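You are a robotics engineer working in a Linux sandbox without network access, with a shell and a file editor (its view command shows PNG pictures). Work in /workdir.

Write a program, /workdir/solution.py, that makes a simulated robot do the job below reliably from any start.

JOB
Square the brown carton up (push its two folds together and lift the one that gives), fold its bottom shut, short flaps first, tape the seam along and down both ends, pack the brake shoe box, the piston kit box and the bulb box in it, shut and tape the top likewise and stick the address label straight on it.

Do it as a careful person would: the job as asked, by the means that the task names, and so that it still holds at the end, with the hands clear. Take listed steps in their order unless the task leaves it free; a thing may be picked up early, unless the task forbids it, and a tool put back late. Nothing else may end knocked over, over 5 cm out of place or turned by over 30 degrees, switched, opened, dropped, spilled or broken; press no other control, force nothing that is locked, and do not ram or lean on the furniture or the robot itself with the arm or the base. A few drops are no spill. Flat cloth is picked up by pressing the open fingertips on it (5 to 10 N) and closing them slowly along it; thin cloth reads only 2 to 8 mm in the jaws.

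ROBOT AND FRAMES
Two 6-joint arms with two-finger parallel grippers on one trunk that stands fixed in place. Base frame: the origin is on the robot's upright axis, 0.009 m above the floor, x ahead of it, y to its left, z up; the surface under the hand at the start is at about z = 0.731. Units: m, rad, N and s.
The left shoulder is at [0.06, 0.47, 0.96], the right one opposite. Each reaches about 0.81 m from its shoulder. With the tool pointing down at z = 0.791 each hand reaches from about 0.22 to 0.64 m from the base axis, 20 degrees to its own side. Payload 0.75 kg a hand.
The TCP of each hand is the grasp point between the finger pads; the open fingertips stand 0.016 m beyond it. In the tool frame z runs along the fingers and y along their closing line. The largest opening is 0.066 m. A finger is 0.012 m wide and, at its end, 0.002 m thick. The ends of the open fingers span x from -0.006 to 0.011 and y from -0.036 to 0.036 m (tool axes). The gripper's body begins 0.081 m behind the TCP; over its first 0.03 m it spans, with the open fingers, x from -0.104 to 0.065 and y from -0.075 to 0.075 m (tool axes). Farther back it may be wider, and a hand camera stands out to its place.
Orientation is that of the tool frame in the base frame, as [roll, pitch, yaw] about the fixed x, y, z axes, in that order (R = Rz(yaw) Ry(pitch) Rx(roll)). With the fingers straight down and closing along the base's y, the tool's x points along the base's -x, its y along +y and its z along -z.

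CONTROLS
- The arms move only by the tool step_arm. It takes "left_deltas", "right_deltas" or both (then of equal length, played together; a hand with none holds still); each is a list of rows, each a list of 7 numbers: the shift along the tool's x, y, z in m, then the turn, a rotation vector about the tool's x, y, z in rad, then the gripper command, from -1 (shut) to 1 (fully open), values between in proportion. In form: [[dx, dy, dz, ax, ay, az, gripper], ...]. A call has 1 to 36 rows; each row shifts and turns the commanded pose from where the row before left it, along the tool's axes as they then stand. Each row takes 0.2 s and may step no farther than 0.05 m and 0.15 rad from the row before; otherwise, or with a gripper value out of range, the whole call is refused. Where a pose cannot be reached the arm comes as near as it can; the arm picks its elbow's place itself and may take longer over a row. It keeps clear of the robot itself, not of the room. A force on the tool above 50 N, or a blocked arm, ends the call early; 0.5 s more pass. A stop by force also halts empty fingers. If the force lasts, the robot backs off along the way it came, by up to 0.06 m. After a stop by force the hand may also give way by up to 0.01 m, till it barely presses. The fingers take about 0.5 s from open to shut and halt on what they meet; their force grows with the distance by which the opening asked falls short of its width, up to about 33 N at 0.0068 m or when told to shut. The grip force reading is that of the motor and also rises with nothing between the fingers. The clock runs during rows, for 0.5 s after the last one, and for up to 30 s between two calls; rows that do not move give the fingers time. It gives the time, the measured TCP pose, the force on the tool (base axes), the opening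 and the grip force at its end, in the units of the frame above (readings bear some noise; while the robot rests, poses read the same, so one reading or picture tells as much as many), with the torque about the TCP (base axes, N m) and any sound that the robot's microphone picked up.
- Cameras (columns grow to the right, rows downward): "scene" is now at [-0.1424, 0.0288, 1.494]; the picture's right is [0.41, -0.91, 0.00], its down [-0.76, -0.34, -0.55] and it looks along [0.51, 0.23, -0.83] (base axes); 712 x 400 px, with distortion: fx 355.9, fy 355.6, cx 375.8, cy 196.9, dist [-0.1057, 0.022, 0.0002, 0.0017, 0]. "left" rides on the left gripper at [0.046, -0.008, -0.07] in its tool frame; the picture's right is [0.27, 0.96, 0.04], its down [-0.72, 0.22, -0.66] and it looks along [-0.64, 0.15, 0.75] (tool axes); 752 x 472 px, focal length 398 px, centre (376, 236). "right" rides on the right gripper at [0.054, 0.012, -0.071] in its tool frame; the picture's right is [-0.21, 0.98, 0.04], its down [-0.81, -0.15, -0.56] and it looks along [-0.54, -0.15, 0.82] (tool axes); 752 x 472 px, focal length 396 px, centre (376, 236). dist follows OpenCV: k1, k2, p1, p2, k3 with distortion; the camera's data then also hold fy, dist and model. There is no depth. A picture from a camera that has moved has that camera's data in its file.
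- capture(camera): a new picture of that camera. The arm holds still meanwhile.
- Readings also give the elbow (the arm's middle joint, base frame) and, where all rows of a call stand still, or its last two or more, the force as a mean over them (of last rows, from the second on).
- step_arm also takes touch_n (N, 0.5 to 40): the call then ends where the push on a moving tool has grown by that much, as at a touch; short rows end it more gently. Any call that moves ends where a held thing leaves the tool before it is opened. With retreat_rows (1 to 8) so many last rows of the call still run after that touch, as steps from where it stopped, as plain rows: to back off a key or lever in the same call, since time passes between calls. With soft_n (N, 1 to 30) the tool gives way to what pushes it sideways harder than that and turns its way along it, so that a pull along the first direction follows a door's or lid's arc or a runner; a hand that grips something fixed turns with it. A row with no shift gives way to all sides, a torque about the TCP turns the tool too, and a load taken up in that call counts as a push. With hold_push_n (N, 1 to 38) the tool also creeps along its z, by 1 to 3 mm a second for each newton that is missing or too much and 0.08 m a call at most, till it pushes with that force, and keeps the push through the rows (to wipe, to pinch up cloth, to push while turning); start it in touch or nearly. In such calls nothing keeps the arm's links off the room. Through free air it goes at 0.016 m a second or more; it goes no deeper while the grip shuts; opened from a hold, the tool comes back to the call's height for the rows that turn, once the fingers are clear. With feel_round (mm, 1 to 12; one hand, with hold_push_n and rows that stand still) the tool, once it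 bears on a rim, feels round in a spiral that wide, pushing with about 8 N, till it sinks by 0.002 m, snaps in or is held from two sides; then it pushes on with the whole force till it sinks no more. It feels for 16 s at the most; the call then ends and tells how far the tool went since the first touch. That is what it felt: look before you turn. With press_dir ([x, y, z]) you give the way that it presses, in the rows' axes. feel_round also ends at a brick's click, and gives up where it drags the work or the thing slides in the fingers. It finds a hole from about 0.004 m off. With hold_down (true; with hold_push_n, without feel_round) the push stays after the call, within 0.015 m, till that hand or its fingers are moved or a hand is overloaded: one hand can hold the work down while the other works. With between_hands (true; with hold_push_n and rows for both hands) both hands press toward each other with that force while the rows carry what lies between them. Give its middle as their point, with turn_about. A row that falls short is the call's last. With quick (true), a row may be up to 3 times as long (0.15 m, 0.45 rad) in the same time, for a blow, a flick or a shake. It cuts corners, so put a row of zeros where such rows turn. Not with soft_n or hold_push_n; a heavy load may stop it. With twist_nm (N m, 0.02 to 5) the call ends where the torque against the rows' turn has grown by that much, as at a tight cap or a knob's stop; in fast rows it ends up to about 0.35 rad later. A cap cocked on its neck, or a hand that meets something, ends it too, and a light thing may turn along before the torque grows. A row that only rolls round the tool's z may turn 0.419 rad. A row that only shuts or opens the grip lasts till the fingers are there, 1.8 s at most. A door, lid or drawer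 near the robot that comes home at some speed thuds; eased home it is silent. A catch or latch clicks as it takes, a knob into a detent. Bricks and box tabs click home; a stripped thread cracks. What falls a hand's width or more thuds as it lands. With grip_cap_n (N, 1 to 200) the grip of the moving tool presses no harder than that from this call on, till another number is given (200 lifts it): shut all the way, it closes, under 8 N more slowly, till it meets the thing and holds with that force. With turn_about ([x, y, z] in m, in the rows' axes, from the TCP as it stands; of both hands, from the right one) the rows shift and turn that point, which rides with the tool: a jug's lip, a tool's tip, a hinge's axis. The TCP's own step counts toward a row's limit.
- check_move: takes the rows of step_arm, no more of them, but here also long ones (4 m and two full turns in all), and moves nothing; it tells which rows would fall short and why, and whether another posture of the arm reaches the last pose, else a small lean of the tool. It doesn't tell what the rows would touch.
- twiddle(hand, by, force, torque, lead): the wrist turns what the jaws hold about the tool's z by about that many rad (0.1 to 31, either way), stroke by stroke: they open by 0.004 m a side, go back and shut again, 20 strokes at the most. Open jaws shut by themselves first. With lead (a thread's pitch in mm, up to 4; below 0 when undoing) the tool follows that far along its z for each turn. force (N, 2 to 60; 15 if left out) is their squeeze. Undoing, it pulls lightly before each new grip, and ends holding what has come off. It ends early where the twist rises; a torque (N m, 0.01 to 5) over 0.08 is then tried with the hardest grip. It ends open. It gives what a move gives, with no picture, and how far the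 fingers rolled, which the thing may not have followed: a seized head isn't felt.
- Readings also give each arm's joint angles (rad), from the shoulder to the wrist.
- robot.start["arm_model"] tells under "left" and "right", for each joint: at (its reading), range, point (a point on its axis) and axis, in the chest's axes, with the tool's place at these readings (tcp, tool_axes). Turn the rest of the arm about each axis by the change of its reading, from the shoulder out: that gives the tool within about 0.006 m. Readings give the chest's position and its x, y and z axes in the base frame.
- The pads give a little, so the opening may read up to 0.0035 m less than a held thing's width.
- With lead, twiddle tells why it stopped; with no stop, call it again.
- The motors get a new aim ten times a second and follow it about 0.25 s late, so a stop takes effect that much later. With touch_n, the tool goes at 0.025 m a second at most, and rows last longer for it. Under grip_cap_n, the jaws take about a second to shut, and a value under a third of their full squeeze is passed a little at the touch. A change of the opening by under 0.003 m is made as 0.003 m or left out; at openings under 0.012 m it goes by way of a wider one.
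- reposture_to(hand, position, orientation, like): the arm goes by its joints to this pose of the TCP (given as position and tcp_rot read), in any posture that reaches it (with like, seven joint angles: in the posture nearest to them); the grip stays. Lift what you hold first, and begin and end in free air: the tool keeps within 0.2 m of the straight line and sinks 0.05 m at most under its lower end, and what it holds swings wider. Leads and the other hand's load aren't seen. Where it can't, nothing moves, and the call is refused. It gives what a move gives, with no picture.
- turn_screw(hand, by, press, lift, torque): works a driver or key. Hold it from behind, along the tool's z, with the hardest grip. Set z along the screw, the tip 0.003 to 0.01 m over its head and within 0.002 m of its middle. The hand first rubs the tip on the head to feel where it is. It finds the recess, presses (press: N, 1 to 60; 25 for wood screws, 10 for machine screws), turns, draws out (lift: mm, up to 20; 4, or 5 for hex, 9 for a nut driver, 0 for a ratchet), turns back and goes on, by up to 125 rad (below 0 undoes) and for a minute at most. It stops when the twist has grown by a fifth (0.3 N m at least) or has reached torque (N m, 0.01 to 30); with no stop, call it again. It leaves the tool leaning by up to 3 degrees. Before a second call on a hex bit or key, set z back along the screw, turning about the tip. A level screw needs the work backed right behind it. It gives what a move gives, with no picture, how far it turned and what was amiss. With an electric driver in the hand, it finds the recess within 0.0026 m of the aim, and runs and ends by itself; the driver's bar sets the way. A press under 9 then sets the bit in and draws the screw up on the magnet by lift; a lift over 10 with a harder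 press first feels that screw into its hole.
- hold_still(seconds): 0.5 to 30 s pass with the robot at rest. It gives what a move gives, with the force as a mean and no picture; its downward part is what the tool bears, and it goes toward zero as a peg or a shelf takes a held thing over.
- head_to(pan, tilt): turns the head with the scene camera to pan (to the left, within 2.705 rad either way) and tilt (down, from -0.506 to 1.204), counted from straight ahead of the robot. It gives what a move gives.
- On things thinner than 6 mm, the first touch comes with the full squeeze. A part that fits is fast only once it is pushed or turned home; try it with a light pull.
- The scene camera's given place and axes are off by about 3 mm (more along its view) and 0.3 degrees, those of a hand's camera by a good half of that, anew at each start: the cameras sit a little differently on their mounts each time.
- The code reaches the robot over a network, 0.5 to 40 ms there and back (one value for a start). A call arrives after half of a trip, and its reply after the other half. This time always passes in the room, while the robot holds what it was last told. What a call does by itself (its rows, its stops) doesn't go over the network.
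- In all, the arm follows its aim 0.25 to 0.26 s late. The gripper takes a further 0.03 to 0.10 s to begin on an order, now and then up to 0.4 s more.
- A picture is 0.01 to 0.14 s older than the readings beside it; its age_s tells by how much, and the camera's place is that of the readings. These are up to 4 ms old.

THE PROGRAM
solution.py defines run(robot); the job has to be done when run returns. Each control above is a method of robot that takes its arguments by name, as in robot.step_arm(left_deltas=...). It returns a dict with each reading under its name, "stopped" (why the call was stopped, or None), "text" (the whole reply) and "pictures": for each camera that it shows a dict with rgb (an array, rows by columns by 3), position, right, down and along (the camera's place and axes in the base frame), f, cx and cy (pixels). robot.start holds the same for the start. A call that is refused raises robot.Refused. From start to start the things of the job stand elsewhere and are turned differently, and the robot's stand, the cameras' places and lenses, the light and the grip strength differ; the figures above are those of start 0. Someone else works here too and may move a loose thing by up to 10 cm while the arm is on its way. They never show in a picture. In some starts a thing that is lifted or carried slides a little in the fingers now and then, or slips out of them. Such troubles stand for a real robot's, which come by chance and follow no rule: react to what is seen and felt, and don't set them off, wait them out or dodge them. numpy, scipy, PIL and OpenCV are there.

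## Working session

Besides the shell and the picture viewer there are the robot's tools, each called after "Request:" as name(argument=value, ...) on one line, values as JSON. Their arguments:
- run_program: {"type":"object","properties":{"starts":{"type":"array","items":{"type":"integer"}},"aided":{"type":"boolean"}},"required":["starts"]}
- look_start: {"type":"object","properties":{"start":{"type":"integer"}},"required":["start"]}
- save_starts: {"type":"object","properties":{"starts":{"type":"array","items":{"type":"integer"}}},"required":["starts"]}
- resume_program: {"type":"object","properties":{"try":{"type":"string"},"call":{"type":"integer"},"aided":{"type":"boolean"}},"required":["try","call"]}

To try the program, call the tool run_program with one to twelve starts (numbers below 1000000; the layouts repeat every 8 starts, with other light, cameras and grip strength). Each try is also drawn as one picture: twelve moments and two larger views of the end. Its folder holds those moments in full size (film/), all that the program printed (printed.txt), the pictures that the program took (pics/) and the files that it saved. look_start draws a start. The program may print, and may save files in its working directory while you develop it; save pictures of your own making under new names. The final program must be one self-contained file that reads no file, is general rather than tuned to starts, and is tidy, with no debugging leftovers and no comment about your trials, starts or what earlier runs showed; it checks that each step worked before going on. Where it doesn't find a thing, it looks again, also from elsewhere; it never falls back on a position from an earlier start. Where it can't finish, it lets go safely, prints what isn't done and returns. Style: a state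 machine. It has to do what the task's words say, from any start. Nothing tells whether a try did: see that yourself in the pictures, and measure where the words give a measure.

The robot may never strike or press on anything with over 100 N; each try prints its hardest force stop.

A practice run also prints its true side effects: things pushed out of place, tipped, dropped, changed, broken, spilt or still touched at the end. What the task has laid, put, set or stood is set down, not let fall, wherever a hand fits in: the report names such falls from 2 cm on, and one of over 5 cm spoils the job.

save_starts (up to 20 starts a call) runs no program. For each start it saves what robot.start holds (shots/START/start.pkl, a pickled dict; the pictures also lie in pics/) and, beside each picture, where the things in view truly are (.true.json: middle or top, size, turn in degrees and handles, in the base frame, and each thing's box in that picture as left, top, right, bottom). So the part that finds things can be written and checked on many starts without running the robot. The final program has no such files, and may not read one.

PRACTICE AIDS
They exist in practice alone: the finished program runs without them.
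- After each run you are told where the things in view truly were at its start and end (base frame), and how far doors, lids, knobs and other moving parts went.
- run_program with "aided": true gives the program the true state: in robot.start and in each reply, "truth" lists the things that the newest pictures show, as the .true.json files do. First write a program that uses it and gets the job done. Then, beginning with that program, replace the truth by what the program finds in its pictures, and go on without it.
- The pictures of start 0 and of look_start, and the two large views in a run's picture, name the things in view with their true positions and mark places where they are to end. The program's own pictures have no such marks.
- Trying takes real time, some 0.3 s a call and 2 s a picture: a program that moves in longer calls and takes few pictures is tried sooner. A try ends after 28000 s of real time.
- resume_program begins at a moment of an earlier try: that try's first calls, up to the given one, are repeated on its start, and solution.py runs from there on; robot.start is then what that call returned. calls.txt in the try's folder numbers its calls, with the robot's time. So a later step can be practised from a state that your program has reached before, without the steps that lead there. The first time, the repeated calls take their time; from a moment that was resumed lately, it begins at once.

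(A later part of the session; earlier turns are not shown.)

```bash
cd /workdir && sed -n 520,850p p/d_job.py
```

```text
        arms.line(0.004, left=arms.pressing('left', spread, -Z * 14))
        note('pressed', 'scene', I_(1000 * (arms.pose('left').p - spread.p) @ carton.R))  #D
        require(self.rests_on('left', spread), 'the long flaps are not held shut')
        arms.line(0.01, right=arms.pose('right').back(0.05).moved(carton.R[:, 0] * 0.02))
        arms.swing(right=arms.aim['right'] - vec(0.6, 0.1, 0, 0, 0, 0))
        arms.swing(right=PARK['right'])
        return 'take_gun'

    def take_gun(self):
        arms, gun = self.arms, self.eyes.follow(self.gun)
        arms.swing(right=gun_grip(gun, 0.034).back(0.2))
        arms.line(right=gun_grip(gun).back(0.09))
        gun = self.eyes.confirm(gun, 'right', 0.015)
        grip = gun_grip(gun)
        arms.line(right=grip.back(0.06))
        arms.line(0.01, right=grip, rest=2)
        note('around', None)  #D
        held_up = -arms.lag('right')[2]
        require(held_up < 0.009, 'the fingers have come down on the tape gun')
        if held_up > 0.002 or arms.reply['right_force'][2] > 14:
            gun = gun.varied(vec(0, 0, max(held_up, 0.002), 0))
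            arms.line(0.003, right=gun_grip(gun), rest=2)
            note('eased', None)  #D
        if not (self.gun_place and gun.near(self.gun, 0.03, 15)):
            self.gun_place = self.gun = gun
        require(0.015 < arms.jaws('right', 0) < 0.025, 'the jaws have missed the handle of the tape gun')
        arms.load['right'] = (GUN_GRIP.inverse().at(*GUN_BALANCE), GUN_WEIGHT)
        arms.sweep(lambda s: {'right': gun_raised(gun, s, GUN_PICK)}, 22)
        require(arms.width('right') > 0.015, 'the tape gun has slipped out')
        return 'right_gun'

    def swing_gun(self, *poses):
        """Takes the gun to the first of the poses; it is turned high up, since it may hang low."""
        target = best_posture('right', list(poses))
        for roll in (self.arms.aim['right'][5], target[5]):
            self.arms.swing(right=vec(*GUN_ALOFT, roll))
        self.arms.swing(right=list(poses))

    def right_gun(self):
        """Its weight may have swivelled the gun in the jaws: the hand turns back while the gun's side rests against the carton."""
        arms, carton = self.arms, self.look()
        self.swing_gun(roomiest('right', [gun_beside(carton, 1, off, 0.03) for off in (0.06, 0.045, 0.035)], [], 0.02), gun_beside(carton, 0))
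        arms.line(0.01, right=gun_beside(carton, 1, 0.005))
        note('beside', 'right')  #D
        arms.sweep(lambda s: {'right': gun_beside(carton, 1 - s)}, 20, rest=3)
        note('righted', 'right')  #D
        arms.line(right=gun_beside(carton, 0, 0.015, 0.01))
        arms.line(right=gun_beside(carton, 0, 0.02, 0.1))
        for bend in (1, -1):
            arms.swing(right=GUN_HANGING * (1, 1, 1, 1, bend, 1))
        return 'tape'

    def tape(self):
        """Rolls up the right end, along the seam and down the left end, and tips the gun onto its blade to cut."""
        arms, lid = self.arms, self.look().lid()
        u, w = lid.R[:, 0], lid.R[:, 1]
        end, top = LENGTH / 2 + CARD + ROLLER_RADIUS, ROLLER_RADIUS
        bias, now = np.zeros(3), [end + 0.03, 0.03, -30, 0, 0]

        def at(along, height, lean_deg, push_u, push_z):
            seam = lid.moved(lid.R @ bias)
            return {'right': arms.pressing('right', gun_at(seam, along, height, lean_deg) @ GUN_GRIP, u * push_u + Z * push_z, seam.at(along, 0, height))}

        def roller():
            return self.held_gun().at(*GUN_ROLLER)

        def roll(*key, step=0.005, rest=1, feel=None):
            count = 1 + int(max(norm(np.subtract(key, now)[:2]) / step, abs(key[2] - now[2]) / 3))
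            arms.sweep(lambda s: at(*mix(now, key, s)), count, rest)
            now[:] = key
            TAPE.append(f"{I_([key[0]*1000, key[1]*1000])}>{I_(roller() * 1000 - vec(key[0], 0, key[1]) * 1000)}{'!' * (arms.width('right') > 0.02)}{''.join(w[0] for w in ' '.join(SPY.snd).split())}"); SPY.snd = []  #D
            require(arms.width('right') < 0.024 and abs(roller()[0] - key[0] - bias[0]) < 0.02, 'the roller has caught on the carton')
            if feel is not None:
                bias[feel] = np.clip((roller() - vec(key[0], 0, key[1]))[feel], -0.013, 0.013)

        def first_lean(height):
            """As steep as leaves the tape roll clear of the table."""
            return np.interp(lid.p[2] + height - self.table.p[2], [0.064, 0.101], [-59, -76])

        def aside():
            return roller_aside(self.eyes.view('left'), lid.at(now[0], 0, now[1]), w)

        arms.swing(right=[gun_at(lid, *key) @ GUN_GRIP for key in (now[:3], (end, -0.04, -70), (0, 0, 10), (-end, -0.04, 60))])
        miss = aside()
        require(miss is not None and abs(miss) < 0.033, 'the tape gun does not hang straight in the jaws')
        askew = miss - np.clip(miss, -0.008, 0.008)
        bias[1] = ROLLER_DRIFT - 0.7 * miss - 0.3 * askew
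        roll(end + 0.02, -0.041, first_lean(-0.041), 0, 0, step=0.015)
        for height in (-0.041, -0.038, -0.022, -0.003):
            roll(end, height, first_lean(height), -5, 0, rest=3, feel=0)
            bias[1] += askew / 6
        roll(end + 0.004, top + 0.02, -45, 0, 0)
        bias[0] /= 2
        for along, over in ((0.101, 0.02), (0.086, 0.008)):
            roll(along + 0.002, top + over, 5, 0, 0)
            bias[1] -= 0.7 * (aside() or 0)
            roll(along, top, 5, 0, -6, rest=3, feel=2)
        for along in (0.075, 0.05):
            bias[1] -= 0.7 * (aside() or 0)
            roll(along, top, 5, 0, -8, feel=2)
        bias[1] -= 0.7 * (aside() or 0)
        arms.line(0.01, left=arms.pose('left').moved(Z * 0.04 - u * 0.01))
        arms.swing(left=steady(lid, 0.03))
        arms.line(0.005, left=arms.pressing('left', steady(lid, 0), -Z * 16))
        note('hold')  #D
        for along in (0, -0.06, -0.103):
            bias[1] += ROLLER_DRIFT / 3
            roll(along, top, 8, 0, -9, feel=2)
        note('try')  #D
        roll(-0.107, top + 0.002, 20, 0, 0)
        bias[:] = bias[2], bias[1], 0.3 * bias[2]
        roll(-end - 0.011, top, 50, 0, -1)
        arms.line(0.005, left=arms.pressing('left', steady(lid, 0), -Z * 20))
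        roll(-end - 0.011, -0.013, steepest_lean(lid, -0.013), 0, 0)
        for height in (-0.013, -0.016, -0.031, -0.05):
            roll(-end, height, steepest_lean(lid, height), 5.5, 0, rest=3, feel=0)
        note('end', 'scene', now[2])  #D
        roll(-end, -0.05, 30, 3, 0, rest=3)
        return 'lift_gun'

    def lift_gun(self):
        """Takes the gun off the carton from wherever its roller is, and then the left hand."""
        arms, lid, gun = self.arms, self.carton.lid(), self.held_gun()
        along, _, height = gun.at(*GUN_ROLLER)
        keys = [(along, height, deg(np.arcsin(gun.R[0, 0]))), (1.22 * along, height + 0.004, -200 * along), (1.35 * along, 0.06, -120 * along), (0.1, 0.1, 0)]
        for a, b in zip(keys, keys[1:]):
            arms.sweep(lambda s: {'right': gun_at(lid, *mix(a, b, s)) @ GUN_GRIP}, 12)
        arms.line(0.01, left=arms.pose('left').moved(Z * 0.05))
        return 'put_gun'

    def put_gun(self):
        """Between its two uses the gun lies a little aside if it is in the way; in the end it is back in its place."""
        arms, aside = self.arms, np.clip(np.vstack(self.gun_place.blocks())[:, 1].max() + 0.34, 0, 0.04)
        self.gun = self.gun_place if self.upright else self.gun_place.varied(vec(0, -aside, 0, 0))
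        arms.swing(left=PARK['left'])
        self.swing_gun(gun_raised(self.gun, 1, GUN_GRIP))
        arms.sweep(lambda s: {'right': gun_raised(self.gun, 1 - s, GUN_GRIP)}, 22, rest=2)
        arms.jaws('right', 0.034)
        arms.line(right=gun_grip(self.gun).back(0.2))
        arms.swing(right=PARK['right'])
        return 'check_tape'

    def check_tape(self):
        arms, lid = self.arms, self.look().lid()
        on_top = tape_runs(self.eyes.view(), lid.at(-0.102, 0, 0), lid.at(0.102, 0, 0), lid.R[:, 1])
        edges = {hand: lid.at(SIDE[hand] * (LENGTH / 2 + CARD), 0, 0) for hand in HANDS}
        arms.swing(**{hand: viewing(hand, edges[hand] - Z * 0.03, aside_deg, 38, 0, 0.22) for hand, aside_deg in zip(HANDS, (0, 50))})
        on_ends = [tape_runs(self.eyes.view(hand), edge - Z * 0.01, edge - Z * 0.032, lid.R[:, 1]) for hand, edge in edges.items()]
        arms.swing(**PARK)
        require(on_top and all(on_ends), 'the tape does not run along the whole seam and down both ends')
        self.steps_done += 1
        return 'take_label' if self.upright else 'tip_over'

    def tip_over(self):
        self.carry(REST_PLACE, (75, 12, 12, 0.015), (-15, 12, 12, 0.03),
                   lambda carton: clamp(carton.at(0, -0.036, -0.026), heading(carton.R[:, 0]), 80, (12, 12), 0.01).items())
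        return 'set_upright'

    def set_upright(self):
        def needs(carton):
            carton = replace(carton, R=carton.R * (1, -1, -1))
            return [('left', box_slot(carton, -1, self.boxes[0], height)) for height in (0.075, CROSSING)]

        self.carry(PACK_PLACE, (80, 12, 12, 0.036), (-10, 13, 13, 0.026), needs)
        self.carton = Carton(self.carton.p, self.carton.R * (1, -1, -1), vec(np.pi - self.carton.shape[0], 0, 0, 0, 0, np.pi / 2))
        self.upright = True
        return 'pick_box'

    def pick_box(self):
        """Takes the nearest box; one that cannot be taken as it must be held in the carton is first brought closer."""
        if not self.boxes:
            self.steps_done = 3
            return 'shift'
        arms, carton = self.arms, self.look()
        self.boxes = sorted((self.eyes.follow(box, masks=carton.solids()) for box in self.boxes), key=lambda box: box.p[0])
        box = self.boxes[0]
        blocks = self.blocks(but=box) + carton.blocks()
        direct = [(way, lean, *box.hold) for lean in range(0, 7 if box.size[1] > 0.048 else 13, 2) for way in (1, -1)]
        by_end = [(way, lean, box.size[0] - 0.022, 0.013, dip) for lean in range(0, 29, 2) for dip in (65, 80, 55, 45) for way in (1, -1)]
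        grips = {manner: box_grip(box, *manner) for manner in direct + by_end}
        manner = max(grips, key=lambda key: min(0.001, room('left', grips[key], blocks), spare_reach('left', grips[key].back(0.1)) - 0.006))
        log('room', room('left', box_grip(box, *manner), blocks), manner)  #D
        arms.swing(left=[grips[manner].back(0.1) @ nudge(vec(0, 0, 0, 0, rad(11), 0), -Z * HAND), grips[manner]])
        box = self.boxes[0] = self.eyes.confirm(box, 'left', 0.02)
        grip = box_grip(box, *manner)
        arms.line(0.012, left=grip.back(0.035), rest=3)
        require(abs((self.eyes.confirm(box, 'left', 0.02).p - box.p) @ box.R[:, 1]) < 0.007, f'the {box.name} has moved')
        arms.line(0.01, left=grip, rest=2)
        note('around', None)  #D
        require(abs(arms.jaws('left', 0, 8.5) - box.size[1]) < 0.009, f'the jaws have missed the {box.name}')
        self.taken_at = grip
        note('grip', 'left')  #D
        if manner not in direct:
            return 'fetch_box'
        arms.line(0.008, left=arms.goal('left').back(0.03).moved(Z * 0.04))
        note('lifted', 'left')  #D
        return 'place_box'

    def fetch_box(self):
        """Slides the held box to the nearest free spot at which it can be taken for packing."""
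        arms, box, grip = self.arms, self.boxes[0], self.arms.goal('left')
        blocks = self.blocks(but=box) + self.carton.blocks()

        def merit(change):
            way = [box.varied(change * s).solids()[0] for s in (0.2, 0.4, 0.6, 0.8, 1)]
            moved = box.varied(change)
            margins = [min(distance(hull, block), distance(block, hull)) for hull in way for block in blocks]
            margins += [room('left', box_grip(moved, 1, 0, *box.hold), blocks), (moved.p - self.table.p) @ self.table.R[:, 0] - 0.05]
            return min(*margins, 0.01) - 0.01 * norm(change * (1, 1, 1, 0.1))

        change = max((vec(x, y, 0, 0) for x in np.arange(-0.24, 0.01, 0.03) for y in np.arange(-0.06, 0.13, 0.03)), key=merit)
        log('fetch', change, merit(change))  #D
        arms.line(0.008, left=grip.moved(change[:3] + Z * 0.002))
        arms.jaws('left', WIDE)
        self.boxes[0], self.taken_at = box.varied(change), None
        arms.line(0.01, left=arms.goal('left').back(0.09))
        arms.swing(left=PARK['left'])
        return 'pick_box'

    def place_box(self):
        arms, carton, box = self.arms, self.look(), self.boxes[0]
        slot = (0, -1, 1)[len(self.boxes) - 1]
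        outside = box_slot(carton, slot, box, CROSSING).moved(carton.R @ vec(-0.22, 0.05, 0))

        def move(a, b, count, rest=1):
            arms.sweep(lambda s: {'left': box_slot(carton, slot, box, a + (b - a) * s)}, count, rest)

        def check(most_lag):
            require(abs(arms.width('left') - box.size[1]) < 0.009, f'the {box.name} has slipped')
            require(norm(arms.lag('left')) < most_lag, f'the {box.name} has caught on something')
            self.eyes.confirm(carton)

        arms.swing(left=outside)
        arms.line(left=box_slot(carton, slot, box, CROSSING))
        check(0.014)
        note('over', 'left')  #D
        move(CROSSING, 0.04, 16)
        check(0.014)
        move(0.04, 0, 8, 3)
        check(0.022)
        note('down', 'left')  #D
        arms.jaws('left', arms.width('left') + 0.009)
        self.boxes, self.taken_at = self.boxes[1:], None
        move(0, CROSSING, 18)
        arms.line(left=outside)
        arms.swing(left=PARK['left'])
        return 'pick_box'

    def shift(self):
        """Brings the carton to where both hands can fold and tape it."""
        self.carry(WORK_PLACE if self.upright else STAND_PLACE, *SHIFTING, self.work_needs)
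        return self.next_fold()

    def next_fold(self):
        if min(self.carton.flap_deg(LEFT), self.carton.flap_deg(RIGHT)) < 45:
            return 'fold_short' if self.upright else 'true_up'
        return 'fold_far' if self.carton.flap_deg(NEAR) < 30 else 'hold_flaps'

    def check_place(self):
        """After a trouble in folding or taping: the flaps have sprung back, and the carton may have been moved."""
        self.carton = self.carton.sprung_back()
        return self.next_fold() if self.look().near(self.set_at, 0.025, 12) else 'shift'

    def take_label(self):
        arms, carton = self.arms, self.look()
        self.label = label = self.inspect('left', self.eyes.follow(self.label, masks=carton.solids()))
        along = label.R[:, 0]
        grips = [fingertips(label.at(0.014 - LABEL_LENGTH / 2, 0, 0), axes(dipped(turn(Z, skew) @ along, 18), turn(Z, skew) @ label.R[:, 1] * way), 0.02, x=0)
                 for skew in rad([0, -12, -24]) for way in (1, -1)]
        grip = max(grips, key=lambda grip: min(0.01, *(room('left', grip.back(back), carton.blocks()) for back in (0, 0.06, 0.12))))
        arms.swing(left=[grip.back(0.06).moved(Z * 0.1), grip])
        arms.line(left=grip.back(0.04))
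        note('before', 'left')  #D
        arms.line(0.006, left=grip)
        arms.jaws('left', 0)
        self.taken_at = grip = replace(grip, gap=0)
        arms.line(0.006, left=grip.back(0.085).moved(Z * 0.025))
        arms.line(0.01, left=grip.back(0.135).moved(Z * 0.1))
        note('pulled', 'left')  #D
        return 'lay_label'

    def lay_label(self):
        """Sets the label's drooping end on the lid and brings the pinched end down in an arc; it is pinned, since its glue holds on to the finger."""
        arms, lid = self.arms, self.look().lid()
        u, R = lid.R[:, 0], lid.R @ turn(Y, rad(4)) @ self.label.R.T @ self.taken_at.R

        def left(angle_deg, gap=0.0):
            return fingertips(lid.at(LABEL_LENGTH / 2 - 0.1 * cos(rad(angle_deg)), 0, 0.005 + 0.1 * sin(rad(angle_deg))), R, gap, x=0)

        arms.swing(left=left(35).moved(Z * 0.04))
        self.eyes.confirm(self.carton)
        arms.line(0.01, left=left(35).moved(Z * 0.01))
        require(label_hangs(self.eyes.view(), lid), 'the label is not in the jaws')
        arms.sweep(lambda s: {'left': left(35 * (1 - s))}, 15)
        arms.swing(right=[on_label(lid, 0.03, 0.1), on_label(lid, -0.05)])
        arms.line(right=on_label(lid, 0.03, 0.012))
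        arms.line(0.005, right=arms.pressing('right', on_label(lid, 0.03), -Z * 14), rest=2)
        arms.jaws('left', 0.008)
        arms.line(0.003, left=left(0, 0.008).moved(-u * 0.03 + Z * 0.004))
        arms.line(left=left(0, 0.008).moved(-u * 0.08 + Z * 0.08))
        arms.line(0.01, right=on_label(lid, 0.03, 0.1))
        arms.swing(**PARK)
        return 'rub_label'

    def rub_label(self):
        arms, lid = self.arms, self.look().lid()
        arms.swing(right=[on_label(lid, 0.03, 0.1), on_label(lid, -0.05)])
        for along in np.linspace(0.047, -0.047, 6):
            arms.line(right=on_label(lid, along, 0.014))
            arms.line(0.006, right=arms.pressing('right', on_label(lid, along), -Z * 10), rest=2)
            arms.line(0.01, right=on_label(lid, along, 0.016))
        arms.line(right=on_label(lid, -0.047, 0.1))
        arms.swing(**PARK)
        return 'check_label'

    def check_label(self):
        require(self.label_lies(0.04, 8), 'the label does not lie straight on the lid')
        return 'done'

    def find_label(self):
        """After a trouble in laying it: the label is still on its feeder, on the lid or on the fingers."""
        if refine(self.eyes.view(), self.label)[1] > 0.8:
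            self.taken_at = None
            return 'take_label'
        return 'rub_label' if self.label_lies(0.06, 15) else 'lay_label'


def run(robot):
    Job(robot).run()
```

```bash
cd /workdir && sed -n 150,329p p/a_geom.py; cat p/z_dev.py; cat t/wf.py
```

```text
def postures(hand, pose):
    """The two sets of joint angles that reach a pose: wrist bent one way or the other."""
    require(spare_reach(hand, pose) > 0, f'the {hand} hand cannot reach that far')
    s, wrist = SIDE[hand], pose.at(0, 0, -HAND) - SHOULDER[hand]
    bend = np.arccos((wrist @ wrist - UPPER_ARM ** 2 - FOREARM ** 2) / (2 * UPPER_ARM * FOREARM))
    lift = np.arctan2(norm(wrist[:2]), wrist[2]) - np.arctan2(FOREARM * sin(bend), UPPER_ARM + FOREARM * cos(bend))
    M = (turn(Z, heading(wrist)) @ turn(Y, lift + bend)).T @ pose.R
    arm = [s * heading(wrist), lift - ELBOW_CRANK, bend + ELBOW_CRANK]
    a, b, c = s * heading(M[:, 2]), np.arccos(np.clip(M[2, 2], -1, 1)), s * np.arctan2(M[2, 1], -M[2, 0])
    return vec(*arm, a, b, c), vec(*arm, wrap(a + np.pi), -b, wrap(c + np.pi))


def joint_room(q):
    return np.min(np.minimum(q - JOINT_LOW, JOINT_HIGH - q))


def joint_path(hand, q, poses):
    path = []
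    for pose in poses:
        q = q + min((wrap(option - q) for option in postures(hand, pose)), key=lambda change: np.abs(change).sum())
        path.append(q)


def best_posture(hand, poses):
    """Joint angles at the first pose from which the others are followed farthest from the joints' ends."""
    poses = poses[:1] + [a.toward(b, s / 6) for a, b in zip(poses, poses[1:]) for s in range(1, 7)]

    def merit(q):
        return min(joint_room(joint_path(hand, q, poses)), 0.5) - 0.05 * abs(q[3])
    return max(postures(hand, poses[0]), key=merit)


class Arms:
    """Moves both arms, allowing for friction, sag, the offsets of the joints' readings and how each arm sits on the trunk."""

    def __init__(self, robot):
        self.robot = robot
        self.reply = robot.start
        self.offset, self.lead = ({hand: np.zeros(6) for hand in HANDS} for _ in range(2))
        self.seat = {hand: nudge(np.zeros(6)) for hand in HANDS}
        self.aim = {hand: self.joints(hand) for hand in HANDS}
        self.sent = {hand: forward(hand, self.reading(hand)) for hand in HANDS}
        self.gap = {hand: WIDE for hand in HANDS}
        self.load = {hand: (np.zeros(3), 0) for hand in HANDS}

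    def reading(self, hand):
        return np.delete(self.reply[hand + '_joint angles'], 2)

    def joints(self, hand):
        return self.reading(hand) + self.offset[hand]

    def pose(self, hand):
        return self.seat[hand] @ forward(hand, self.joints(hand))

    def goal(self, hand):
        return self.seat[hand] @ forward(hand, self.aim[hand])

    def path(self, hand, poses):
        return joint_path(hand, self.aim[hand], [self.seat[hand].inverse() @ pose for pose in poses])

    def solids(self, hand):
        return [solid(self.seat[hand], 0, 1, part) for part in arm_solids(hand, self.joints(hand), self.width(hand))]

    def lag(self, hand):
        """How far the hand stays behind its goal, as when it presses on something."""
        return self.goal(hand).p - self.pose(hand).p

    def width(self, hand):
        return self.reply[hand + '_gripper_width']

    def pressing(self, hand, pose, force, point=None):
        """The goal at which the soft arm, stopped at that pose, presses with that force at a point."""
        q = self.path(hand, [pose])[0]
        lever = vec(0.004, 0, 0.016) if point is None else pose.R.T @ (point - pose.p)
        return replace(self.seat[hand] @ forward(hand, q + joint_torques(hand, q, lever, force) / JOINT_STIFFNESS), gap=pose.gap)

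    def sag(self, hand, q):
        lever, weight = self.load[hand]
        return JOINT_SAG * joint_torques(hand, q, (0, 0, -0.14), Z) + LOAD_SAG * joint_torques(hand, q, lever, Z * weight)

    def command(self, hand):
        """The joint readings to ask for so that the arm comes to rest on its aim."""
        asked = self.aim[hand] - self.offset[hand] + self.lead[hand] + self.sag(hand, self.aim[hand])
        return np.clip(asked, JOINT_LOW + 0.02, JOINT_HIGH - 0.02)

    def reposture(self, hand, q):
        """Goes to joint angles by the robot's own planner, which also sets the commanded pose outright."""
        self.aim[hand], self.lead[hand] = q, np.zeros(6)
        asked = self.command(hand)
        pose = self.sent[hand] = forward(hand, asked)
        self.reply = self.robot.reposture_to(hand=hand, position=pose.p.tolist(), like=np.insert(asked, 2, 0).tolist(),
                                             orientation=Rotation.from_matrix(pose.R).as_euler('xyz').tolist())

    def take_up(self, hand):
        """Takes up the command where the arm stands."""
        try:
            self.reposture(hand, self.joints(hand))
        except self.robot.Refused:
            self.sent[hand] = forward(hand, self.reading(hand))

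    def follow(self, paths, gaps=None, **options):
        """Plays joint paths of equal length."""
        rows = {hand: [] for hand in paths}
        for i in range(min(map(len, paths.values()))):
            goals, pieces = {}, 1
            for hand, path in paths.items():
                friction = JOINT_FRICTION + FRICTION_PER_SAG * np.abs(self.sag(hand, path[i]))
                pull = self.lead[hand] + (path[i] - self.aim[hand]) * friction / 0.001
                self.lead[hand], self.aim[hand] = np.clip(pull, -friction, friction), path[i]
                if gaps and gaps[hand][i] is not None:
                    self.gap[hand] = gaps[hand][i]
                a, b = self.sent[hand], forward(hand, self.command(hand))
                pieces = max(pieces, 1 + int(max(norm(b.p - a.p) / 0.045, norm(to_rotvec(a.R.T @ b.R)) / 0.14)))
                goals[hand] = b
            for hand, goal in goals.items():
                for left in range(pieces, 0, -1):
                    a, b = self.sent[hand], self.sent[hand].toward(goal, 1 / left)
                    row = [*a.R.T @ (b.p - a.p), *to_rotvec(a.R.T @ b.R), min(1, 2 * self.gap[hand] / WIDE - 1)]
                    rows[hand].append([float(value) for value in row])
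                    self.sent[hand] = b
        count = min(map(len, rows.values()))
        for part in np.array_split(np.arange(count), -(-count // 36)):
            deltas = {hand + '_deltas': [rows[hand][i] for i in part] for hand in rows}
            self.reply = self.robot.step_arm(**deltas, **options)
            stopped = self.reply['stopped']
            if stopped or 'out of reach' in self.reply['text']:
                for hand in HANDS if stopped else rows:
                    self.take_up(hand)
                require(not stopped, stopped)
                return

    def swing(self, **targets):
        """Moves through free air by the joints. A target is joint angles, a pose, or a list of the poses to come."""
        ends, count = {}, 1
        for hand, target in targets.items():
            target = [target] if isinstance(target, Pose) else target
            if isinstance(target, list):
                self.gap[hand] = self.gap[hand] if target[0].gap is None else target[0].gap
                target = best_posture(hand, [self.seat[hand].inverse() @ pose for pose in target])
            start = self.aim[hand]
            if start[4] * target[4] < 0:
                straight, bend = start + (target - start) * start[4] / (start[4] - target[4]), np.eye(6)[4] * np.sign(start[4]) * 0.2
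                self.swing(**{hand: straight + bend})
                self.reposture(hand, straight - bend)
            change = np.abs(target - self.aim[hand]) / vec(0.07, 0.08, 0.1, 0.13, 0.13, 0.13)
            ends[hand], count = target, max(count, 1 + int(change.max()))
        shares = [*np.arange(1, count + 1) / (count + 0.3), 1, 1]
        self.follow({hand: [self.aim[hand] + (end - self.aim[hand]) * s for s in shares] for hand, end in ends.items()})

    def sweep(self, poses_at, count, rest=1, **options):
        """Follows poses_at(s), a pose for each moving hand, as s goes from 0 to 1."""
        steps = [poses_at(min(1, i / count)) for i in range(1, count + rest + 1)]
        poses = {hand: [step[hand] for step in steps] for hand in steps[0]}
        self.follow({hand: self.path(hand, poses[hand]) for hand in poses},
                    {hand: [pose.gap for pose in poses[hand]] for hand in poses}, **options)

    def line(self, step=0.02, left=None, right=None, **options):
        ends = {hand: (self.goal(hand), pose) for hand, pose in zip(HANDS, (left, right)) if pose}
        count = 1 + int(max(max(norm(b.p - a.p) / step, norm(to_rotvec(a.R.T @ b.R)) / 0.08) for a, b in ends.values()))
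        self.sweep(lambda s: {hand: a.toward(b, s) for hand, (a, b) in ends.items()}, count, **options)

    def jaws(self, hand, gap, force=200):
        self.load[hand] = (np.zeros(3), 0)
        self.follow({hand: [self.aim[hand]] * 4}, {hand: [gap] * 4}, grip_cap_n=force)
        return self.width(hand)

    def withdraw(self, hand, back, clear):
        """Draws a hand back along its fingers and up to a clear height, nearer to its shoulder if it must."""
        start = self.pose(hand).back(back)
        for share in (0, 0.25, 0.5, 1):
            pose = start.moved(Z * share * max(0, clear - start.p[2]))
            inward = unit(SHOULDER[hand] - pose.at(0, 0, -HAND))
            pose = pose.moved(inward * max(0, 0.025 - spare_reach(hand, pose)))
            if joint_room(self.path(hand, [pose])) > 0:
                self.line(0.012, **{hand: pose})
        while self.goal(hand).p[2] < clear - 0.03 and self.aim[hand][1] > -0.5:
            self.swing(**{hand: self.aim[hand] - vec(0, 0.15, 0, 0, 0, 0)})


import pickle, base64, traceback, time, zlib
np.set_printoptions(precision=4,suppress=True,linewidth=200)
DEVOFF={0:[[0.32,0,-0.45,-0.54,1.11,-2.83],[-1.31,-0.1,-0.1,3.11,0.6,-1.52]],3:[[0.56,-0.14,0.57,-0.97,-1.76,-2.38],[0.9,-0.33,0.94,-0.86,-3.14,3.08]]}
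def log(*a):
    with open('log.txt','a') as f: print(*a,file=f)
I_=lambda v:','.join(str(int(round(x))) for x in v)
class Spy:
    def __init__(s,robot): s.r=robot;s.start=robot.start;s.Refused=robot.Refused;s.n=DEV['call'];s.shots=[];s.T={};s.seen={};s.moved=set();s.saves=[];s.trace=[];s.job=None;s.snd=[]
    def __getattr__(s,name):
        def f(**k):
            r=getattr(s.r,name)(**k);s.n+=1
            if name=='capture':
                a=s.job.arms;p=dict(r['pictures'][k['camera']]);p['rgb']=cv2.imencode('.png',p['rgb'])[1].ravel()
                s.shots.append(dict(cam=k['camera'],tag=s.job.state,pic=p,off=dict(a.offset),seat=plain(a.seat),err=dict(s.job.eyes.mount_error),job=plain({k:v for k,v in s.job.__dict__.items() if k not in('arms','eyes')}),r={k:v for k,v in {**a.reply,**r}.items() if k not in('pictures','truth')},truth=r.get('truth'),n=s.n))
                s.seen={t['name'].replace('brown carton ',''):t for t in r.get('truth') or []};s.T.update(s.seen)
            else:
                s.moved|={h for h in HANDS if h+'_deltas' in k}
                s.trace.append((s.n,s.job.state,{h:(s.job.arms.aim[h]-s.job.arms.offset[h],s.job.arms.command(h),s.job.arms.lead[h],0,h+'_deltas' in k) for h in HANDS},{k:v for k,v in r.items() if k not in('pictures','truth')}))
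                if r.get('stopped'): log('  STOP',s.n,r['stopped'])
                s.snd+=[l[7:] for l in r['text'].split('\n') if l.startswith('heard')]
                ex=[l for l in r['text'].split('\n') if not any(k in l for k in('time_s','_position','tcp_rot','_force','mean force','torque:','gripper_w','joint angles','elbow:','chest','head pan','joints allow','stops so','stopped in','heard'))]
                if ex and name!='check_move': log('  note',s.n,ex)
            return r
        return f
def note(tag='',cam='scene',*more):
    a=SPY.job.arms;T=SPY.seen if cam=='' else {}
    if cam and DEV['pics']: SPY.capture(camera=cam);SPY.shots[-1]['tag']=tag;T=SPY.seen
    log(' ',f'[{len(SPY.shots)-1}]' if cam is not None else '',tag,*[f"{h[0]}({I_(a.pose(h).p*1000)}) lag({I_(a.lag(h)*1000)}) F({I_(a.reply[h+'_force'])}) w{a.width(h)*1000:.0f}" for h in HANDS if h in SPY.moved],'|',
        *['sq%.0f'%(180-t['now'] if 'back' in n else t['now']) for n,t in T.items() if 'wall' in n][:1],*sorted(f"{''.join(w[0] for w in n.split()[1::-1])}{t['now']:.0f}" for n,t in T.items() if 'flap' in n and abs(t['now'])>1.5 and not(SPY.job.upright and 'bottom' in n and t['now']>88)),
        *[f"{n[:3]}({I_(vec(*T[n]['centre'])*1000)}){T[n].get('yaw',0):.0f}/{T[n].get('tilt','')}" for n in DEV['watch'] if n in T],*pivot(T),*SPY.snd,*more);SPY.moved=set();SPY.snd=[]
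def pivot(T):
    a=SPY.job.arms;t=T.get('red tape gun')
    if t and a.load['right'][1]:
        h=(a.pose('right')@GUN_GRIP.inverse()).R.T@(vec(*t['centre'])-vec(*t['handles'][0]));yield 'droop%.0f'%deg(np.arctan2(-h[2],h[0]))
def seen(g,f,share,*more):
    SPY.shots[-1].update(guess=plain(g),found=plain(f),tag='look '+f.name)
    note(f"look {f.name[:5]}({I_([*f.p*1000,deg(heading(f.R[:,0]))])}) by({I_([*(f.p-g.p)[:2]*1000,deg(wrap(heading(f.R[:,0])-heading(g.R[:,0])))])}) {I_(deg(np.ravel(f.shape)))} {share:.2f}",'',*more)
TAPE=[]
def checkpoint(job):
    if TAPE: log('  roll',*TAPE);TAPE.clear()
    d={k:v for k,v in job.__dict__.items() if k not in('arms','eyes')}
    SPY.saves.append((job.state,SPY.n,pickle.dumps((plain(d),plain({k:v for k,v in job.arms.__dict__.items() if k not in('robot','reply')}),plain({k:v for k,v in job.eyes.__dict__.items() if k not in('robot','arms')}),SPY.T)),{k:v for k,v in job.arms.reply.items() if k!='pictures'}))
    log(f"== {len(SPY.saves)-1} {job.state} call {SPY.n} t={job.arms.reply['time_s']:.0f}")
    if len(SPY.saves)>DEV['count'] or sum(job.troubles.values())>DEV['troubles'] or (len(SPY.saves)>1 and job.state==DEV['stop']): raise KeyboardInterrupt
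def plain(v):
    if hasattr(v,'__dataclass_fields__'): return ('@',type(v).__name__,plain(v.__dict__))
    if isinstance(v,dict): return {k:plain(x) for k,x in v.items()}
    return [plain(x) for x in v] if isinstance(v,list) else v
def rich(v):
    if isinstance(v,tuple) and len(v)==3 and isinstance(v[0],str) and v[0]=='@': return globals()[v[1]](**rich(v[2]))
    if isinstance(v,dict): return {k:rich(x) for k,x in v.items()}
    return [rich(x) for x in v] if isinstance(v,list) else v
def run(robot):
    global SPY
    SPY=Spy(robot);job=SPY.job=Job(SPY)
    if DEV['saved']:
        a,b,c,SPY.T=pickle.loads(base64.b64decode(DEV['saved']));job.__dict__.update(rich(a));job.arms.__dict__.update(rich(b));job.eyes.__dict__.update(rich(c))
    if DEV['state']: job.state=DEV['state']
    job.troubles=Counter()
    try: job.run()
    except KeyboardInterrupt: pass
    except Exception: log(traceback.format_exc()[-700:]);print('EXCEPTION')
    pickle.dump(SPY.shots,open('log.pkl','wb'));pickle.dump((SPY.saves,SPY.trace),open('saves.pkl','wb'))
exec(open('/workdir/t/h.py').read())
# wall forces: for each tape pass, force along u and torque about w at both walls
for r in sorted(sum((glob.glob(f'/workdir/runs/{a}*') for a in sys.argv[1:]),[])):
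    sv,tr=pickle.load(open(r+'/saves.pkl','rb'));res=[l for l in open(r+'/log.txt') if l.startswith('  tape')];k2=0
    for k,s in enumerate(sv[:-1]):
        if s[0]!='tape' or sv[k+1][0]!='lift_gun': continue
        J=rich(pickle.loads(sv[k+1][2])[0]);R=J['carton'].R;T=[t[3] for t in tr if s[1]<t[0]<=sv[k+1][1] and t[2]['right'][4]]
        f=lambda p:f"{p['right_force']@R[:,0]:.0f}/{100*(p['right_wrist_torque']@R[:,1]):.0f}/{p['right_gripper_width']*1e4:.0f}"
        ok=''.join('+' if max(map(int,l.split()[1].split(',')))<85 else '-' for l in res[k2:k2+3]);k2+=3
        print(r[-2:],'top' if J['upright'] else 'bot',f"g{T[0]['right_gripper_force']:.0f}",ok[2:],*map(f,T[1:6]),'|',ok[1:2],*map(f,T[-7:-1]))
```

```bash
cd /workdir && export OPENBLAS_NUM_THREADS=1; python3 t/wf.py 125 118; sed -n 1,215p p/b_things.py | grep -n -i "gun\|swivel\|roller" ; cat t/h.py | head -40; cat LS; cat LG
```

```text
39 bot g33 + -2/-29/196 8/-41/196 10/-63/196 8/-83/196 9/-90/196 | + 9/41/196 11/35/196 -12/43/196 -16/65/196 -3/55/196 -7/63/196
39 top g33 + -5/15/196 6/-34/196 8/-59/196 8/-84/196 6/-84/196 | + 9/44/196 11/40/196 -13/39/196 -14/62/196 -14/68/196 -9/89/196
42 bot g25 + -5/-30/189 10/-51/189 11/-73/189 9/-82/194 10/-97/196 | + 9/38/187 9/40/187 -15/67/189 -5/68/189 -3/69/189 -6/66/189
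42 top g25 + -5/-29/187 10/-52/189 9/-63/189 9/-85/191 9/-86/191 | + 8/45/187 10/46/187 -9/50/187 -13/69/189 -14/74/191 -6/78/196
43 bot g27 + -6/-31/187 8/-39/187 10/-66/187 9/-77/191 6/-83/191 | + 8/41/187 9/44/187 -12/56/187 -14/69/187 -5/68/195 -5/68/199
43 top g27 + -4/-29/187 6/-41/187 9/-54/187 9/-84/187 8/-91/187 | + 9/38/187 10/48/187 -13/56/187 -15/73/191 -6/79/199 -13/76/199
44 bot g29 + -4/-38/194 9/-51/194 9/-76/194 7/-97/194 5/-89/194 | + 10/39/194 11/40/194 -15/70/194 -16/83/194 6/79/194 3/92/194
44 top g29 + -3/-27/194 7/-58/194 9/-66/194 8/-91/194 8/-96/194 | + 8/41/194 10/42/194 -14/61/194 -15/64/194 -16/75/194 -14/81/194
46 bot g33 + -4/-31/195 8/-48/195 8/-63/195 6/-79/195 6/-90/195 | + 10/42/195 11/39/195 -23/64/195 -25/77/195 4/93/195 -8/75/195
46 top g33 + -4/-30/190 8/-49/190 9/-58/190 8/-91/190 11/-98/190 | + 9/44/190 10/47/190 -11/44/190 -15/66/190 -15/81/190 -15/83/190
48 bot g22 - -6/-30/189 9/-50/189 10/-65/192 8/-76/199 8/-75/204 | + 10/47/187 12/39/187 -15/70/196 -17/67/199 -8/73/204 -6/74/208
48 bot g22 - -5/-29/189 8/-33/189 10/-63/189 9/-75/192 8/-77/198 | + 11/41/187 12/34/187 -12/48/187 -16/58/189 -4/56/195 -6/68/200
48 bot g22 + -6/-39/175 16/-49/175 4/-63/177 9/-69/182 11/-85/182 | + 10/55/175 11/49/175 -15/88/196 -6/91/198 -7/85/199 -6/76/199
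50 bot g28 + -5/-35/189 12/-36/189 9/-52/189 10/-77/189 9/-75/189 | + 10/40/189 10/39/189 -14/62/189 -17/77/189 -7/73/189 -8/70/189
50 top g28 + -4/-26/189 8/-52/189 9/-70/192 2/-100/192 1/-85/192 | + 10/41/189 8/56/192 -13/56/192 -16/72/192 -7/79/192 -8/89/195
51 bot g21 + -4/-41/186 11/-32/189 8/-56/189 10/-67/193 10/-77/200 | + 9/44/186 9/44/186 -14/59/193 -15/73/196 -6/74/200 -5/75/207
51 top g21 + -4/-28/186 8/-45/189 4/-68/191 1/-73/202 4/-77/207 | - 9/41/186 10/44/186 -13/58/189 -12/61/200 -1/66/205 -3/66/207
51 top g21 + -4/-27/186 7/-55/191 4/-75/191 -1/-63/205 3/-85/207 | - 9/41/186 10/48/189 -18/58/191 -22/74/207 -0/65/209 5/57/209
52 bot g21 - -5/-45/187 9/-45/187 10/-63/191 8/-78/196 8/-78/199 | - 8/39/186 9/47/187 -12/50/187 -13/63/193 -5/67/203 -5/71/207
52 bot g21 - -5/-40/187 9/-41/187 10/-55/187 9/-85/199 9/-81/201 | + 8/44/186 8/45/186 -12/55/187 -13/63/193 -4/64/199 -4/75/203
52 bot g21 - -4/-39/186 10/-44/187 10/-54/189 10/-80/196 9/-82/198 | + 7/39/186 9/40/186 -11/52/187 -13/64/193 -4/67/199 -5/72/204
52 bot g21 - -5/-36/187 11/-44/187 9/-62/189 10/-79/198 8/-84/203 | + 8/39/187 7/41/187 -10/47/187 -13/62/192 -4/65/201 -5/72/203
52 bot g21 - -5/-32/187 11/-41/187 9/-56/187 10/-80/196 9/-81/199 | + 8/40/186 8/50/186 -11/50/187 -14/62/193 -3/73/203 -5/72/208
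53 bot g31 + -6/-34/192 7/-34/192 11/-41/192 10/-70/192 12/-77/192 | + 9/47/187 11/36/187 -12/39/187 -16/65/187 -7/65/187 -6/70/187
53 top g31 + -5/-25/195 6/-36/195 10/-59/195 1/-88/195 1/-71/195 | + 10/47/195 11/41/195 -12/34/195 -13/60/195 -15/63/195 -15/81/195
55 bot g33 + -4/-35/195 7/-36/195 8/-52/195 11/-73/195 8/-74/195 | + 9/43/195 11/39/195 -12/41/195 -16/61/195 -8/77/195 -6/78/195
55 top g33 + -5/-19/187 8/-48/187 4/-78/187 1/-84/187 2/-63/187 | + 10/37/187 6/53/187 -10/42/187 -16/71/187 -15/76/187 -15/92/187
7:GUN_PIVOT, GUN_PICK = vec(-0.069, -0.017, 0), Pose(vec(-0.072, -0.017, -0.014), np.diag([1.0, -1, -1]))
8:GUN_GRIP = nudge(vec(-0.004, 0, 0, 0, rad(15), 0), GUN_PIVOT) @ GUN_PICK
9:GUN_ROLLER, ROLLER_RADIUS, GUN_THICKNESS = vec(0.141, -0.05, 0), 0.0125, 0.058
10:GUN_BALANCE, GUN_WEIGHT = vec(0.035, 0.01, 0), 3.5
181:class Gun(Thing):
182:    """Lies on its side, with x from the handle toward the roller."""
183:    name: str = 'tape gun'
191:        return [solid(self, (x, y, 0), (length, width, GUN_THICKNESS)) for x, y, length, width in parts]
194:def swivel(angle):
195:    return nudge(vec(0, 0, 0, 0, angle, 0), GUN_PIVOT)
import sys,types,pickle,glob,json,time,os,numpy as np
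m=types.ModuleType('sol');sys.modules['sol']=m
exec(compile(''.join(open(f).read() for f in sorted(glob.glob('/workdir/p/*.py'))),'s','exec'),m.__dict__);from sol import *
sys.path.insert(0,'/workdir/t');from mont import mont
class Fake:
    def __init__(s,r): s.start=r
def rundir(r): return sorted(glob.glob('/workdir/runs/'+r+'*'))[-1]
def shots(r): return pickle.load(open((r if '/' in r else rundir(r))+'/log.pkl','rb'))
from scipy.optimize import least_squares
def mkview(l,off=None,err=None,seat=None):
    a=Arms(Fake(l['r']));p=dict(l['pic'])
    if p['rgb'].ndim==1: p['rgb']=cv2.imdecode(p['rgb'],1)
    off=l.get('off') if off is None else off;err=l.get('err') if err is None else err
    if off: a.offset=off
    a.seat=seat or rich(l.get('seat')) or a.seat
    v=View(l['cam'],p,a,err[l['cam']] if err else np.zeros(6));v.raw=p['rgb'];return v
def draw(v,*things,crop=None,s=1,reach=3):
    im=v.raw[...,::-1].copy();im[v.blind>0]=im[v.blind>0]*0.7+np.array([50,0,0]);im=cv2.resize(im,None,fx=s,fy=s,interpolation=cv2.INTER_CUBIC if s>1 else cv2.INTER_AREA)
    for t in things:
        W,N=v.outline(t.solids())
        for p in v.project(W@np.vstack(t.solids())): cv2.circle(im,tuple(np.int32((p+.5)*s)),1,(0,0,255),-1)
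        for p in v.edges(t,reach).pixels: cv2.circle(im,tuple(np.int32((p+.5)*s)),1,(0,255,0),-1)
    if crop:
        c=np.int32(v.project(things[0].p)*s);w,h=np.int32(np.array(crop)*s);im=cv2.getRectSubPix(im,(int(w),int(h)),(float(c[0]),float(c[1])))
    return im
def flat_truth(T):
    T={t['name'].replace('brown carton ',''):t for t in T} if isinstance(T,list) else T
    u=level(rad(T['brown carton']['yaw']));u*=-np.sign(u[1]);R=np.column_stack([u,Z,np.cross(u,Z)])
    return Carton(vec(*T['brown carton']['centre'])+R@(level(rad(2))*0.075+Y*0.002),R,rad([2,0,0,0,0,0]))
def diff(a,b,per=np.pi): return f"d({I_((a.p-b.p)*1000)}) {deg(wrap(heading(a.R[:,0])-heading(b.R[:,0]),per)):.1f}"
def final(r,i=-1):
    sv,tr=pickle.load(open(rundir(r)+'/saves.pkl','rb'));a,b,c,T=pickle.loads(sv[i][2]);return rich(a),rich(b),rich(c),T
def cal76(n):
    "views, carton, and truth moved into the calibrated frame"
    off,err,seat,c=pickle.load(open('/workdir/t/cal76.pkl','rb'))[n];c=rich(c);L=shots(f'076_start{n}');V=[mkview(l,off,err,rich(seat)) for l in L];T=final(f'076_start{n}')[3]
    for v,l in zip(V,L): v.tag=l['tag']
    T={**json.load(open('/workdir/t/extra.json'))[str(n)],**T};t=flat_truth(T);G=Pose(c.p,c.R)@Pose(t.p,t.R).inverse()
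    return V,c,{k:G@Pose(vec(*x['centre']),turn(Z,rad(x['yaw']))) for k,x in T.items() if x.get('yaw') is not None and 'centre' in x},T
def wire(v,solids,im=None,col=(0,255,0)):
    im=v.raw[...,::-1].copy() if im is None else im
#!/bin/bash
# one-line summaries: troubles and last state
for d in runs/$1*; do echo "$(basename $d): $(grep '^==' $d/log.txt | tail -1)"; grep -n 'TROUBLE\|STOP\|  note \|Error\|crack\|thud' $d/log.txt | sed 's/ l(.*|/ |/' | cut -c1-200; done
#!/bin/bash
# LG run from_idx to_idx [width]: log between save indices
awk -v a=$2 -v b=$3 '/^== /{i=$2} i>=a&&i<=b' runs/$1/log.txt | sed -E 's/ F\([^)]*\)//g; s/ ?add\([^)]*\)[^ ]*//; s/ [lr]\(3(2[89]|3[012]),-?3(4[89]|5[012]),11[12].\) lag\([^)]*\) w[0-9]+//g; s/ call [0-9]+ t=[0-9]+//' | cut -c1-${4:-220}
```

```bash
cd /workdir && ls runs | tail -8; ls runs/125_start52 runs/125_start52/film | head -40; grep -n "== \|roll\|tape" runs/125_start52/log.txt | cut -c1-420 | head -50
```

```text
123_start39
124_start42
125_start48
125_start50
125_start51
125_start52
125_start53
125_start55
runs/125_start52:
calls.txt
film
film.png
log.pkl
log.txt
pics
printed.txt
saves.pkl
solution.py

runs/125_start52/film:
00_0s.png
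01_111s.png
02_275s.png
03_444s.png
04_656s.png
05_722s.png
06_847s.png
07_924s.png
08_1077s.png
09_1126s.png
10_1230s.png
11_1288s.png
1:== 0 survey call 0 t=0
3:  [18] look tape (385,-446,774,-46) by(-67,80,-46) 0 0.94 l(331,349,1118) lag(0,0,-1) F(8,-4,4) w66 r(331,-354,1121) lag(1,-1,-2) F(1,1,-4) w66 | sq2 bro(413,-99,747)-83/0
8:== 1 square call 49 t=73
20:== 2 check_square call 72 t=128
22:== 3 stand call 73 t=128
29:== 4 true_up call 92 t=168
32:== 5 fold_short call 105 t=198
41:== 6 fold_far call 118 t=228
46:== 7 fold_near call 131 t=258
51:== 8 hold_flaps call 145 t=286
57:== 9 take_gun call 161 t=318
58:  [39] look tape (386,-446,774,-46) by(0,0,0) 0 0.96 r(330,-351,1121) lag(0,1,-1) F(2,0,-4) w0 | sq90 bb90 bf90 bl90 tb-3 tf6 bro(349,-152,871)-53/90
59:  [40] look tape (383,-442,774,-46) by(-2,5,0) 0 0.99 r(323,-406,850) lag(1,0,0) F(1,1,4) w34 | sq90 bb90 bf90 bl90 tb-3 tf6 bro(349,-152,871)-53/90 confirm
61:== 10 right_gun call 169 t=334
65:== 11 tape call 181 t=358
76:  roll 146,-41>0,-2,-3 126,-41>-3,-3,-2r 126,-38>-2,-1,-3 126,-22>-4,-3,-5 126,-3>-6,-2,-7 130,32>-6,-1,2 103,32>-3,-1,1 101,12>-3,-1,0sr 88,20>-3,-1,2 86,12>-1,-1,-2r 75,12>3,2,-3 50,12>2,8,-2r 0,12>2,12,-2r -60,12>3,16,-2rr -103,12>2,17,-2r -107,14>-4,14,-4 -138,12>-5,13,-6 -138,-13>-4,15,-6 -126,-13>5,18,1 -126,-16>10,17,1 -126,-31>13,15,-3! -126,-50>16,12,-4! -126,-50>17,16,5!
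77:== 12 lift_gun call 216 t=428
78:== 13 put_gun call 220 t=440
79:== 14 check_tape call 230 t=470
81:  tape 42,43,43,42,42,42,42,42,42,42,42,42,42,42,42,42,42,41,42,42,42,42,42,42,42,42,43,42,42,43,43,42,43,42,43
82:  tape 100,99,99,99,99
83:  tape 103,101,101,100,100
84:  [52] TROUBLE the tape does not run along the whole seam and down both ends l(330,350,1120) lag(0,0,0) F(0,-1,-7) w66 r(330,-350,1121) lag(0,0,-1) F(1,0,-5) w66 |
85:== 15 recover call 236 t=478
86:== 16 check_place call 248 t=494
88:== 17 hold_flaps call 249 t=494
94:== 18 take_gun call 261 t=520
95:  [56] look tape (389,-452,774,-48) by(6,-6,-2) 0 0.94 r(331,-350,1121) lag(-1,0,-1) F(2,0,-4) w0 | sq90 bb90 bf90 bl90 br90 tf3 bro(352,-150,872)-53/90
96:  [57] look tape (387,-448,774,-48) by(-2,4,0) 0 0.94 r(329,-411,851) lag(0,1,-1) F(0,0,4) w34 | sq90 bb90 bf90 bl90 tf3 bro(352,-150,872)-53/90 confirm
98:== 19 right_gun call 269 t=537
102:== 20 tape call 281 t=560
113:  roll 146,-41>-1,-1,-3 126,-41>-1,-2,-1r 126,-38>-3,-1,-3 126,-22>-4,-2,-5 126,-3>-6,-2,-6!r 130,32>-6,0,0 103,32>-4,-1,-1 101,12>-2,-1,-2sr 88,20>-3,1,1 86,12>-2,-1,-2r 75,12>3,3,-3 50,12>2,9,-2r 0,12>2,13,-2r -60,12>3,15,-3rr -103,12>2,17,-3r -107,14>-5,16,-5 -138,12>-6,13,-7 -138,-13>-4,16,-4 -126,-13>6,18,0 -126,-16>10,17,1 -126,-31>14,15,-3r -126,-50>15,12,-5! -126,-50>17,16,4!
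114:== 21 lift_gun call 316 t=630
115:== 22 put_gun call 320 t=642
116:== 23 check_tape call 330 t=673
118:  tape 43,43,43,42,42,43,42,42,42,42,42,42,42,42,42,43,43,42,42,42,43,42,43,43,42,43,42,42,42,42,43,43,42,42,42,42
119:  tape 58,60,60,58,59
120:  tape 104,101,93,75,75
121:  [69] TROUBLE the tape does not run along the whole seam and down both ends l(329,350,1121) lag(1,0,-1) F(-1,-1,-6) w66 r(330,-350,1121) lag(0,0,-1) F(1,0,-3) w66 |
122:== 24 recover call 336 t=680
123:== 25 check_place call 348 t=696
125:== 26 hold_flaps call 349 t=696
131:== 27 take_gun call 361 t=722
132:  [73] look tape (386,-452,774,-49) by(3,-6,-3) 0 0.94 r(330,-351,1120) lag(0,1,0) F(2,1,-3) w0 | sq90 bb90 bf90 bl90 br90 tf2 bro(353,-151,872)-53/90
133:  [74] look tape (385,-448,774,-49) by(-2,4,0) 0 1.00 r(326,-410,850) lag(0,2,0) F(2,-1,4) w34 | sq90 bb90 bf90 bl90 tf2 bro(353,-151,872)-53/90 confirm
135:== 28 right_gun call 369 t=739
139:== 29 tape call 381 t=762
150:  roll 146,-41>0,-1,-3 126,-41>-1,-2,-2r 126,-38>-3,-2,-3 126,-22>-4,-2,-6 126,-3>-6,-2,-7 130,32>-5,0,3 103,32>-3,-1,1 101,12>-2,-2,-1sr 88,20>-4,0,1 86,12>-1,-2,-1r 75,12>2,0,-2 50,12>3,7,-2r 0,12>2,13,-3r -60,12>4,14,-3rr -103,12>3,17,-3rr -107,14>-4,15,-5 -138,12>-5,15,-6 -138,-13>-5,17,-4 -126,-13>6,19,0 -126,-16>10,18,0 -126,-31>14,16,-3sr -126,-50>15,13,-3! -126,-50>18,16,6!
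151:== 30 lift_gun call 416 t=832
152:== 31 put_gun call 420 t=844
```

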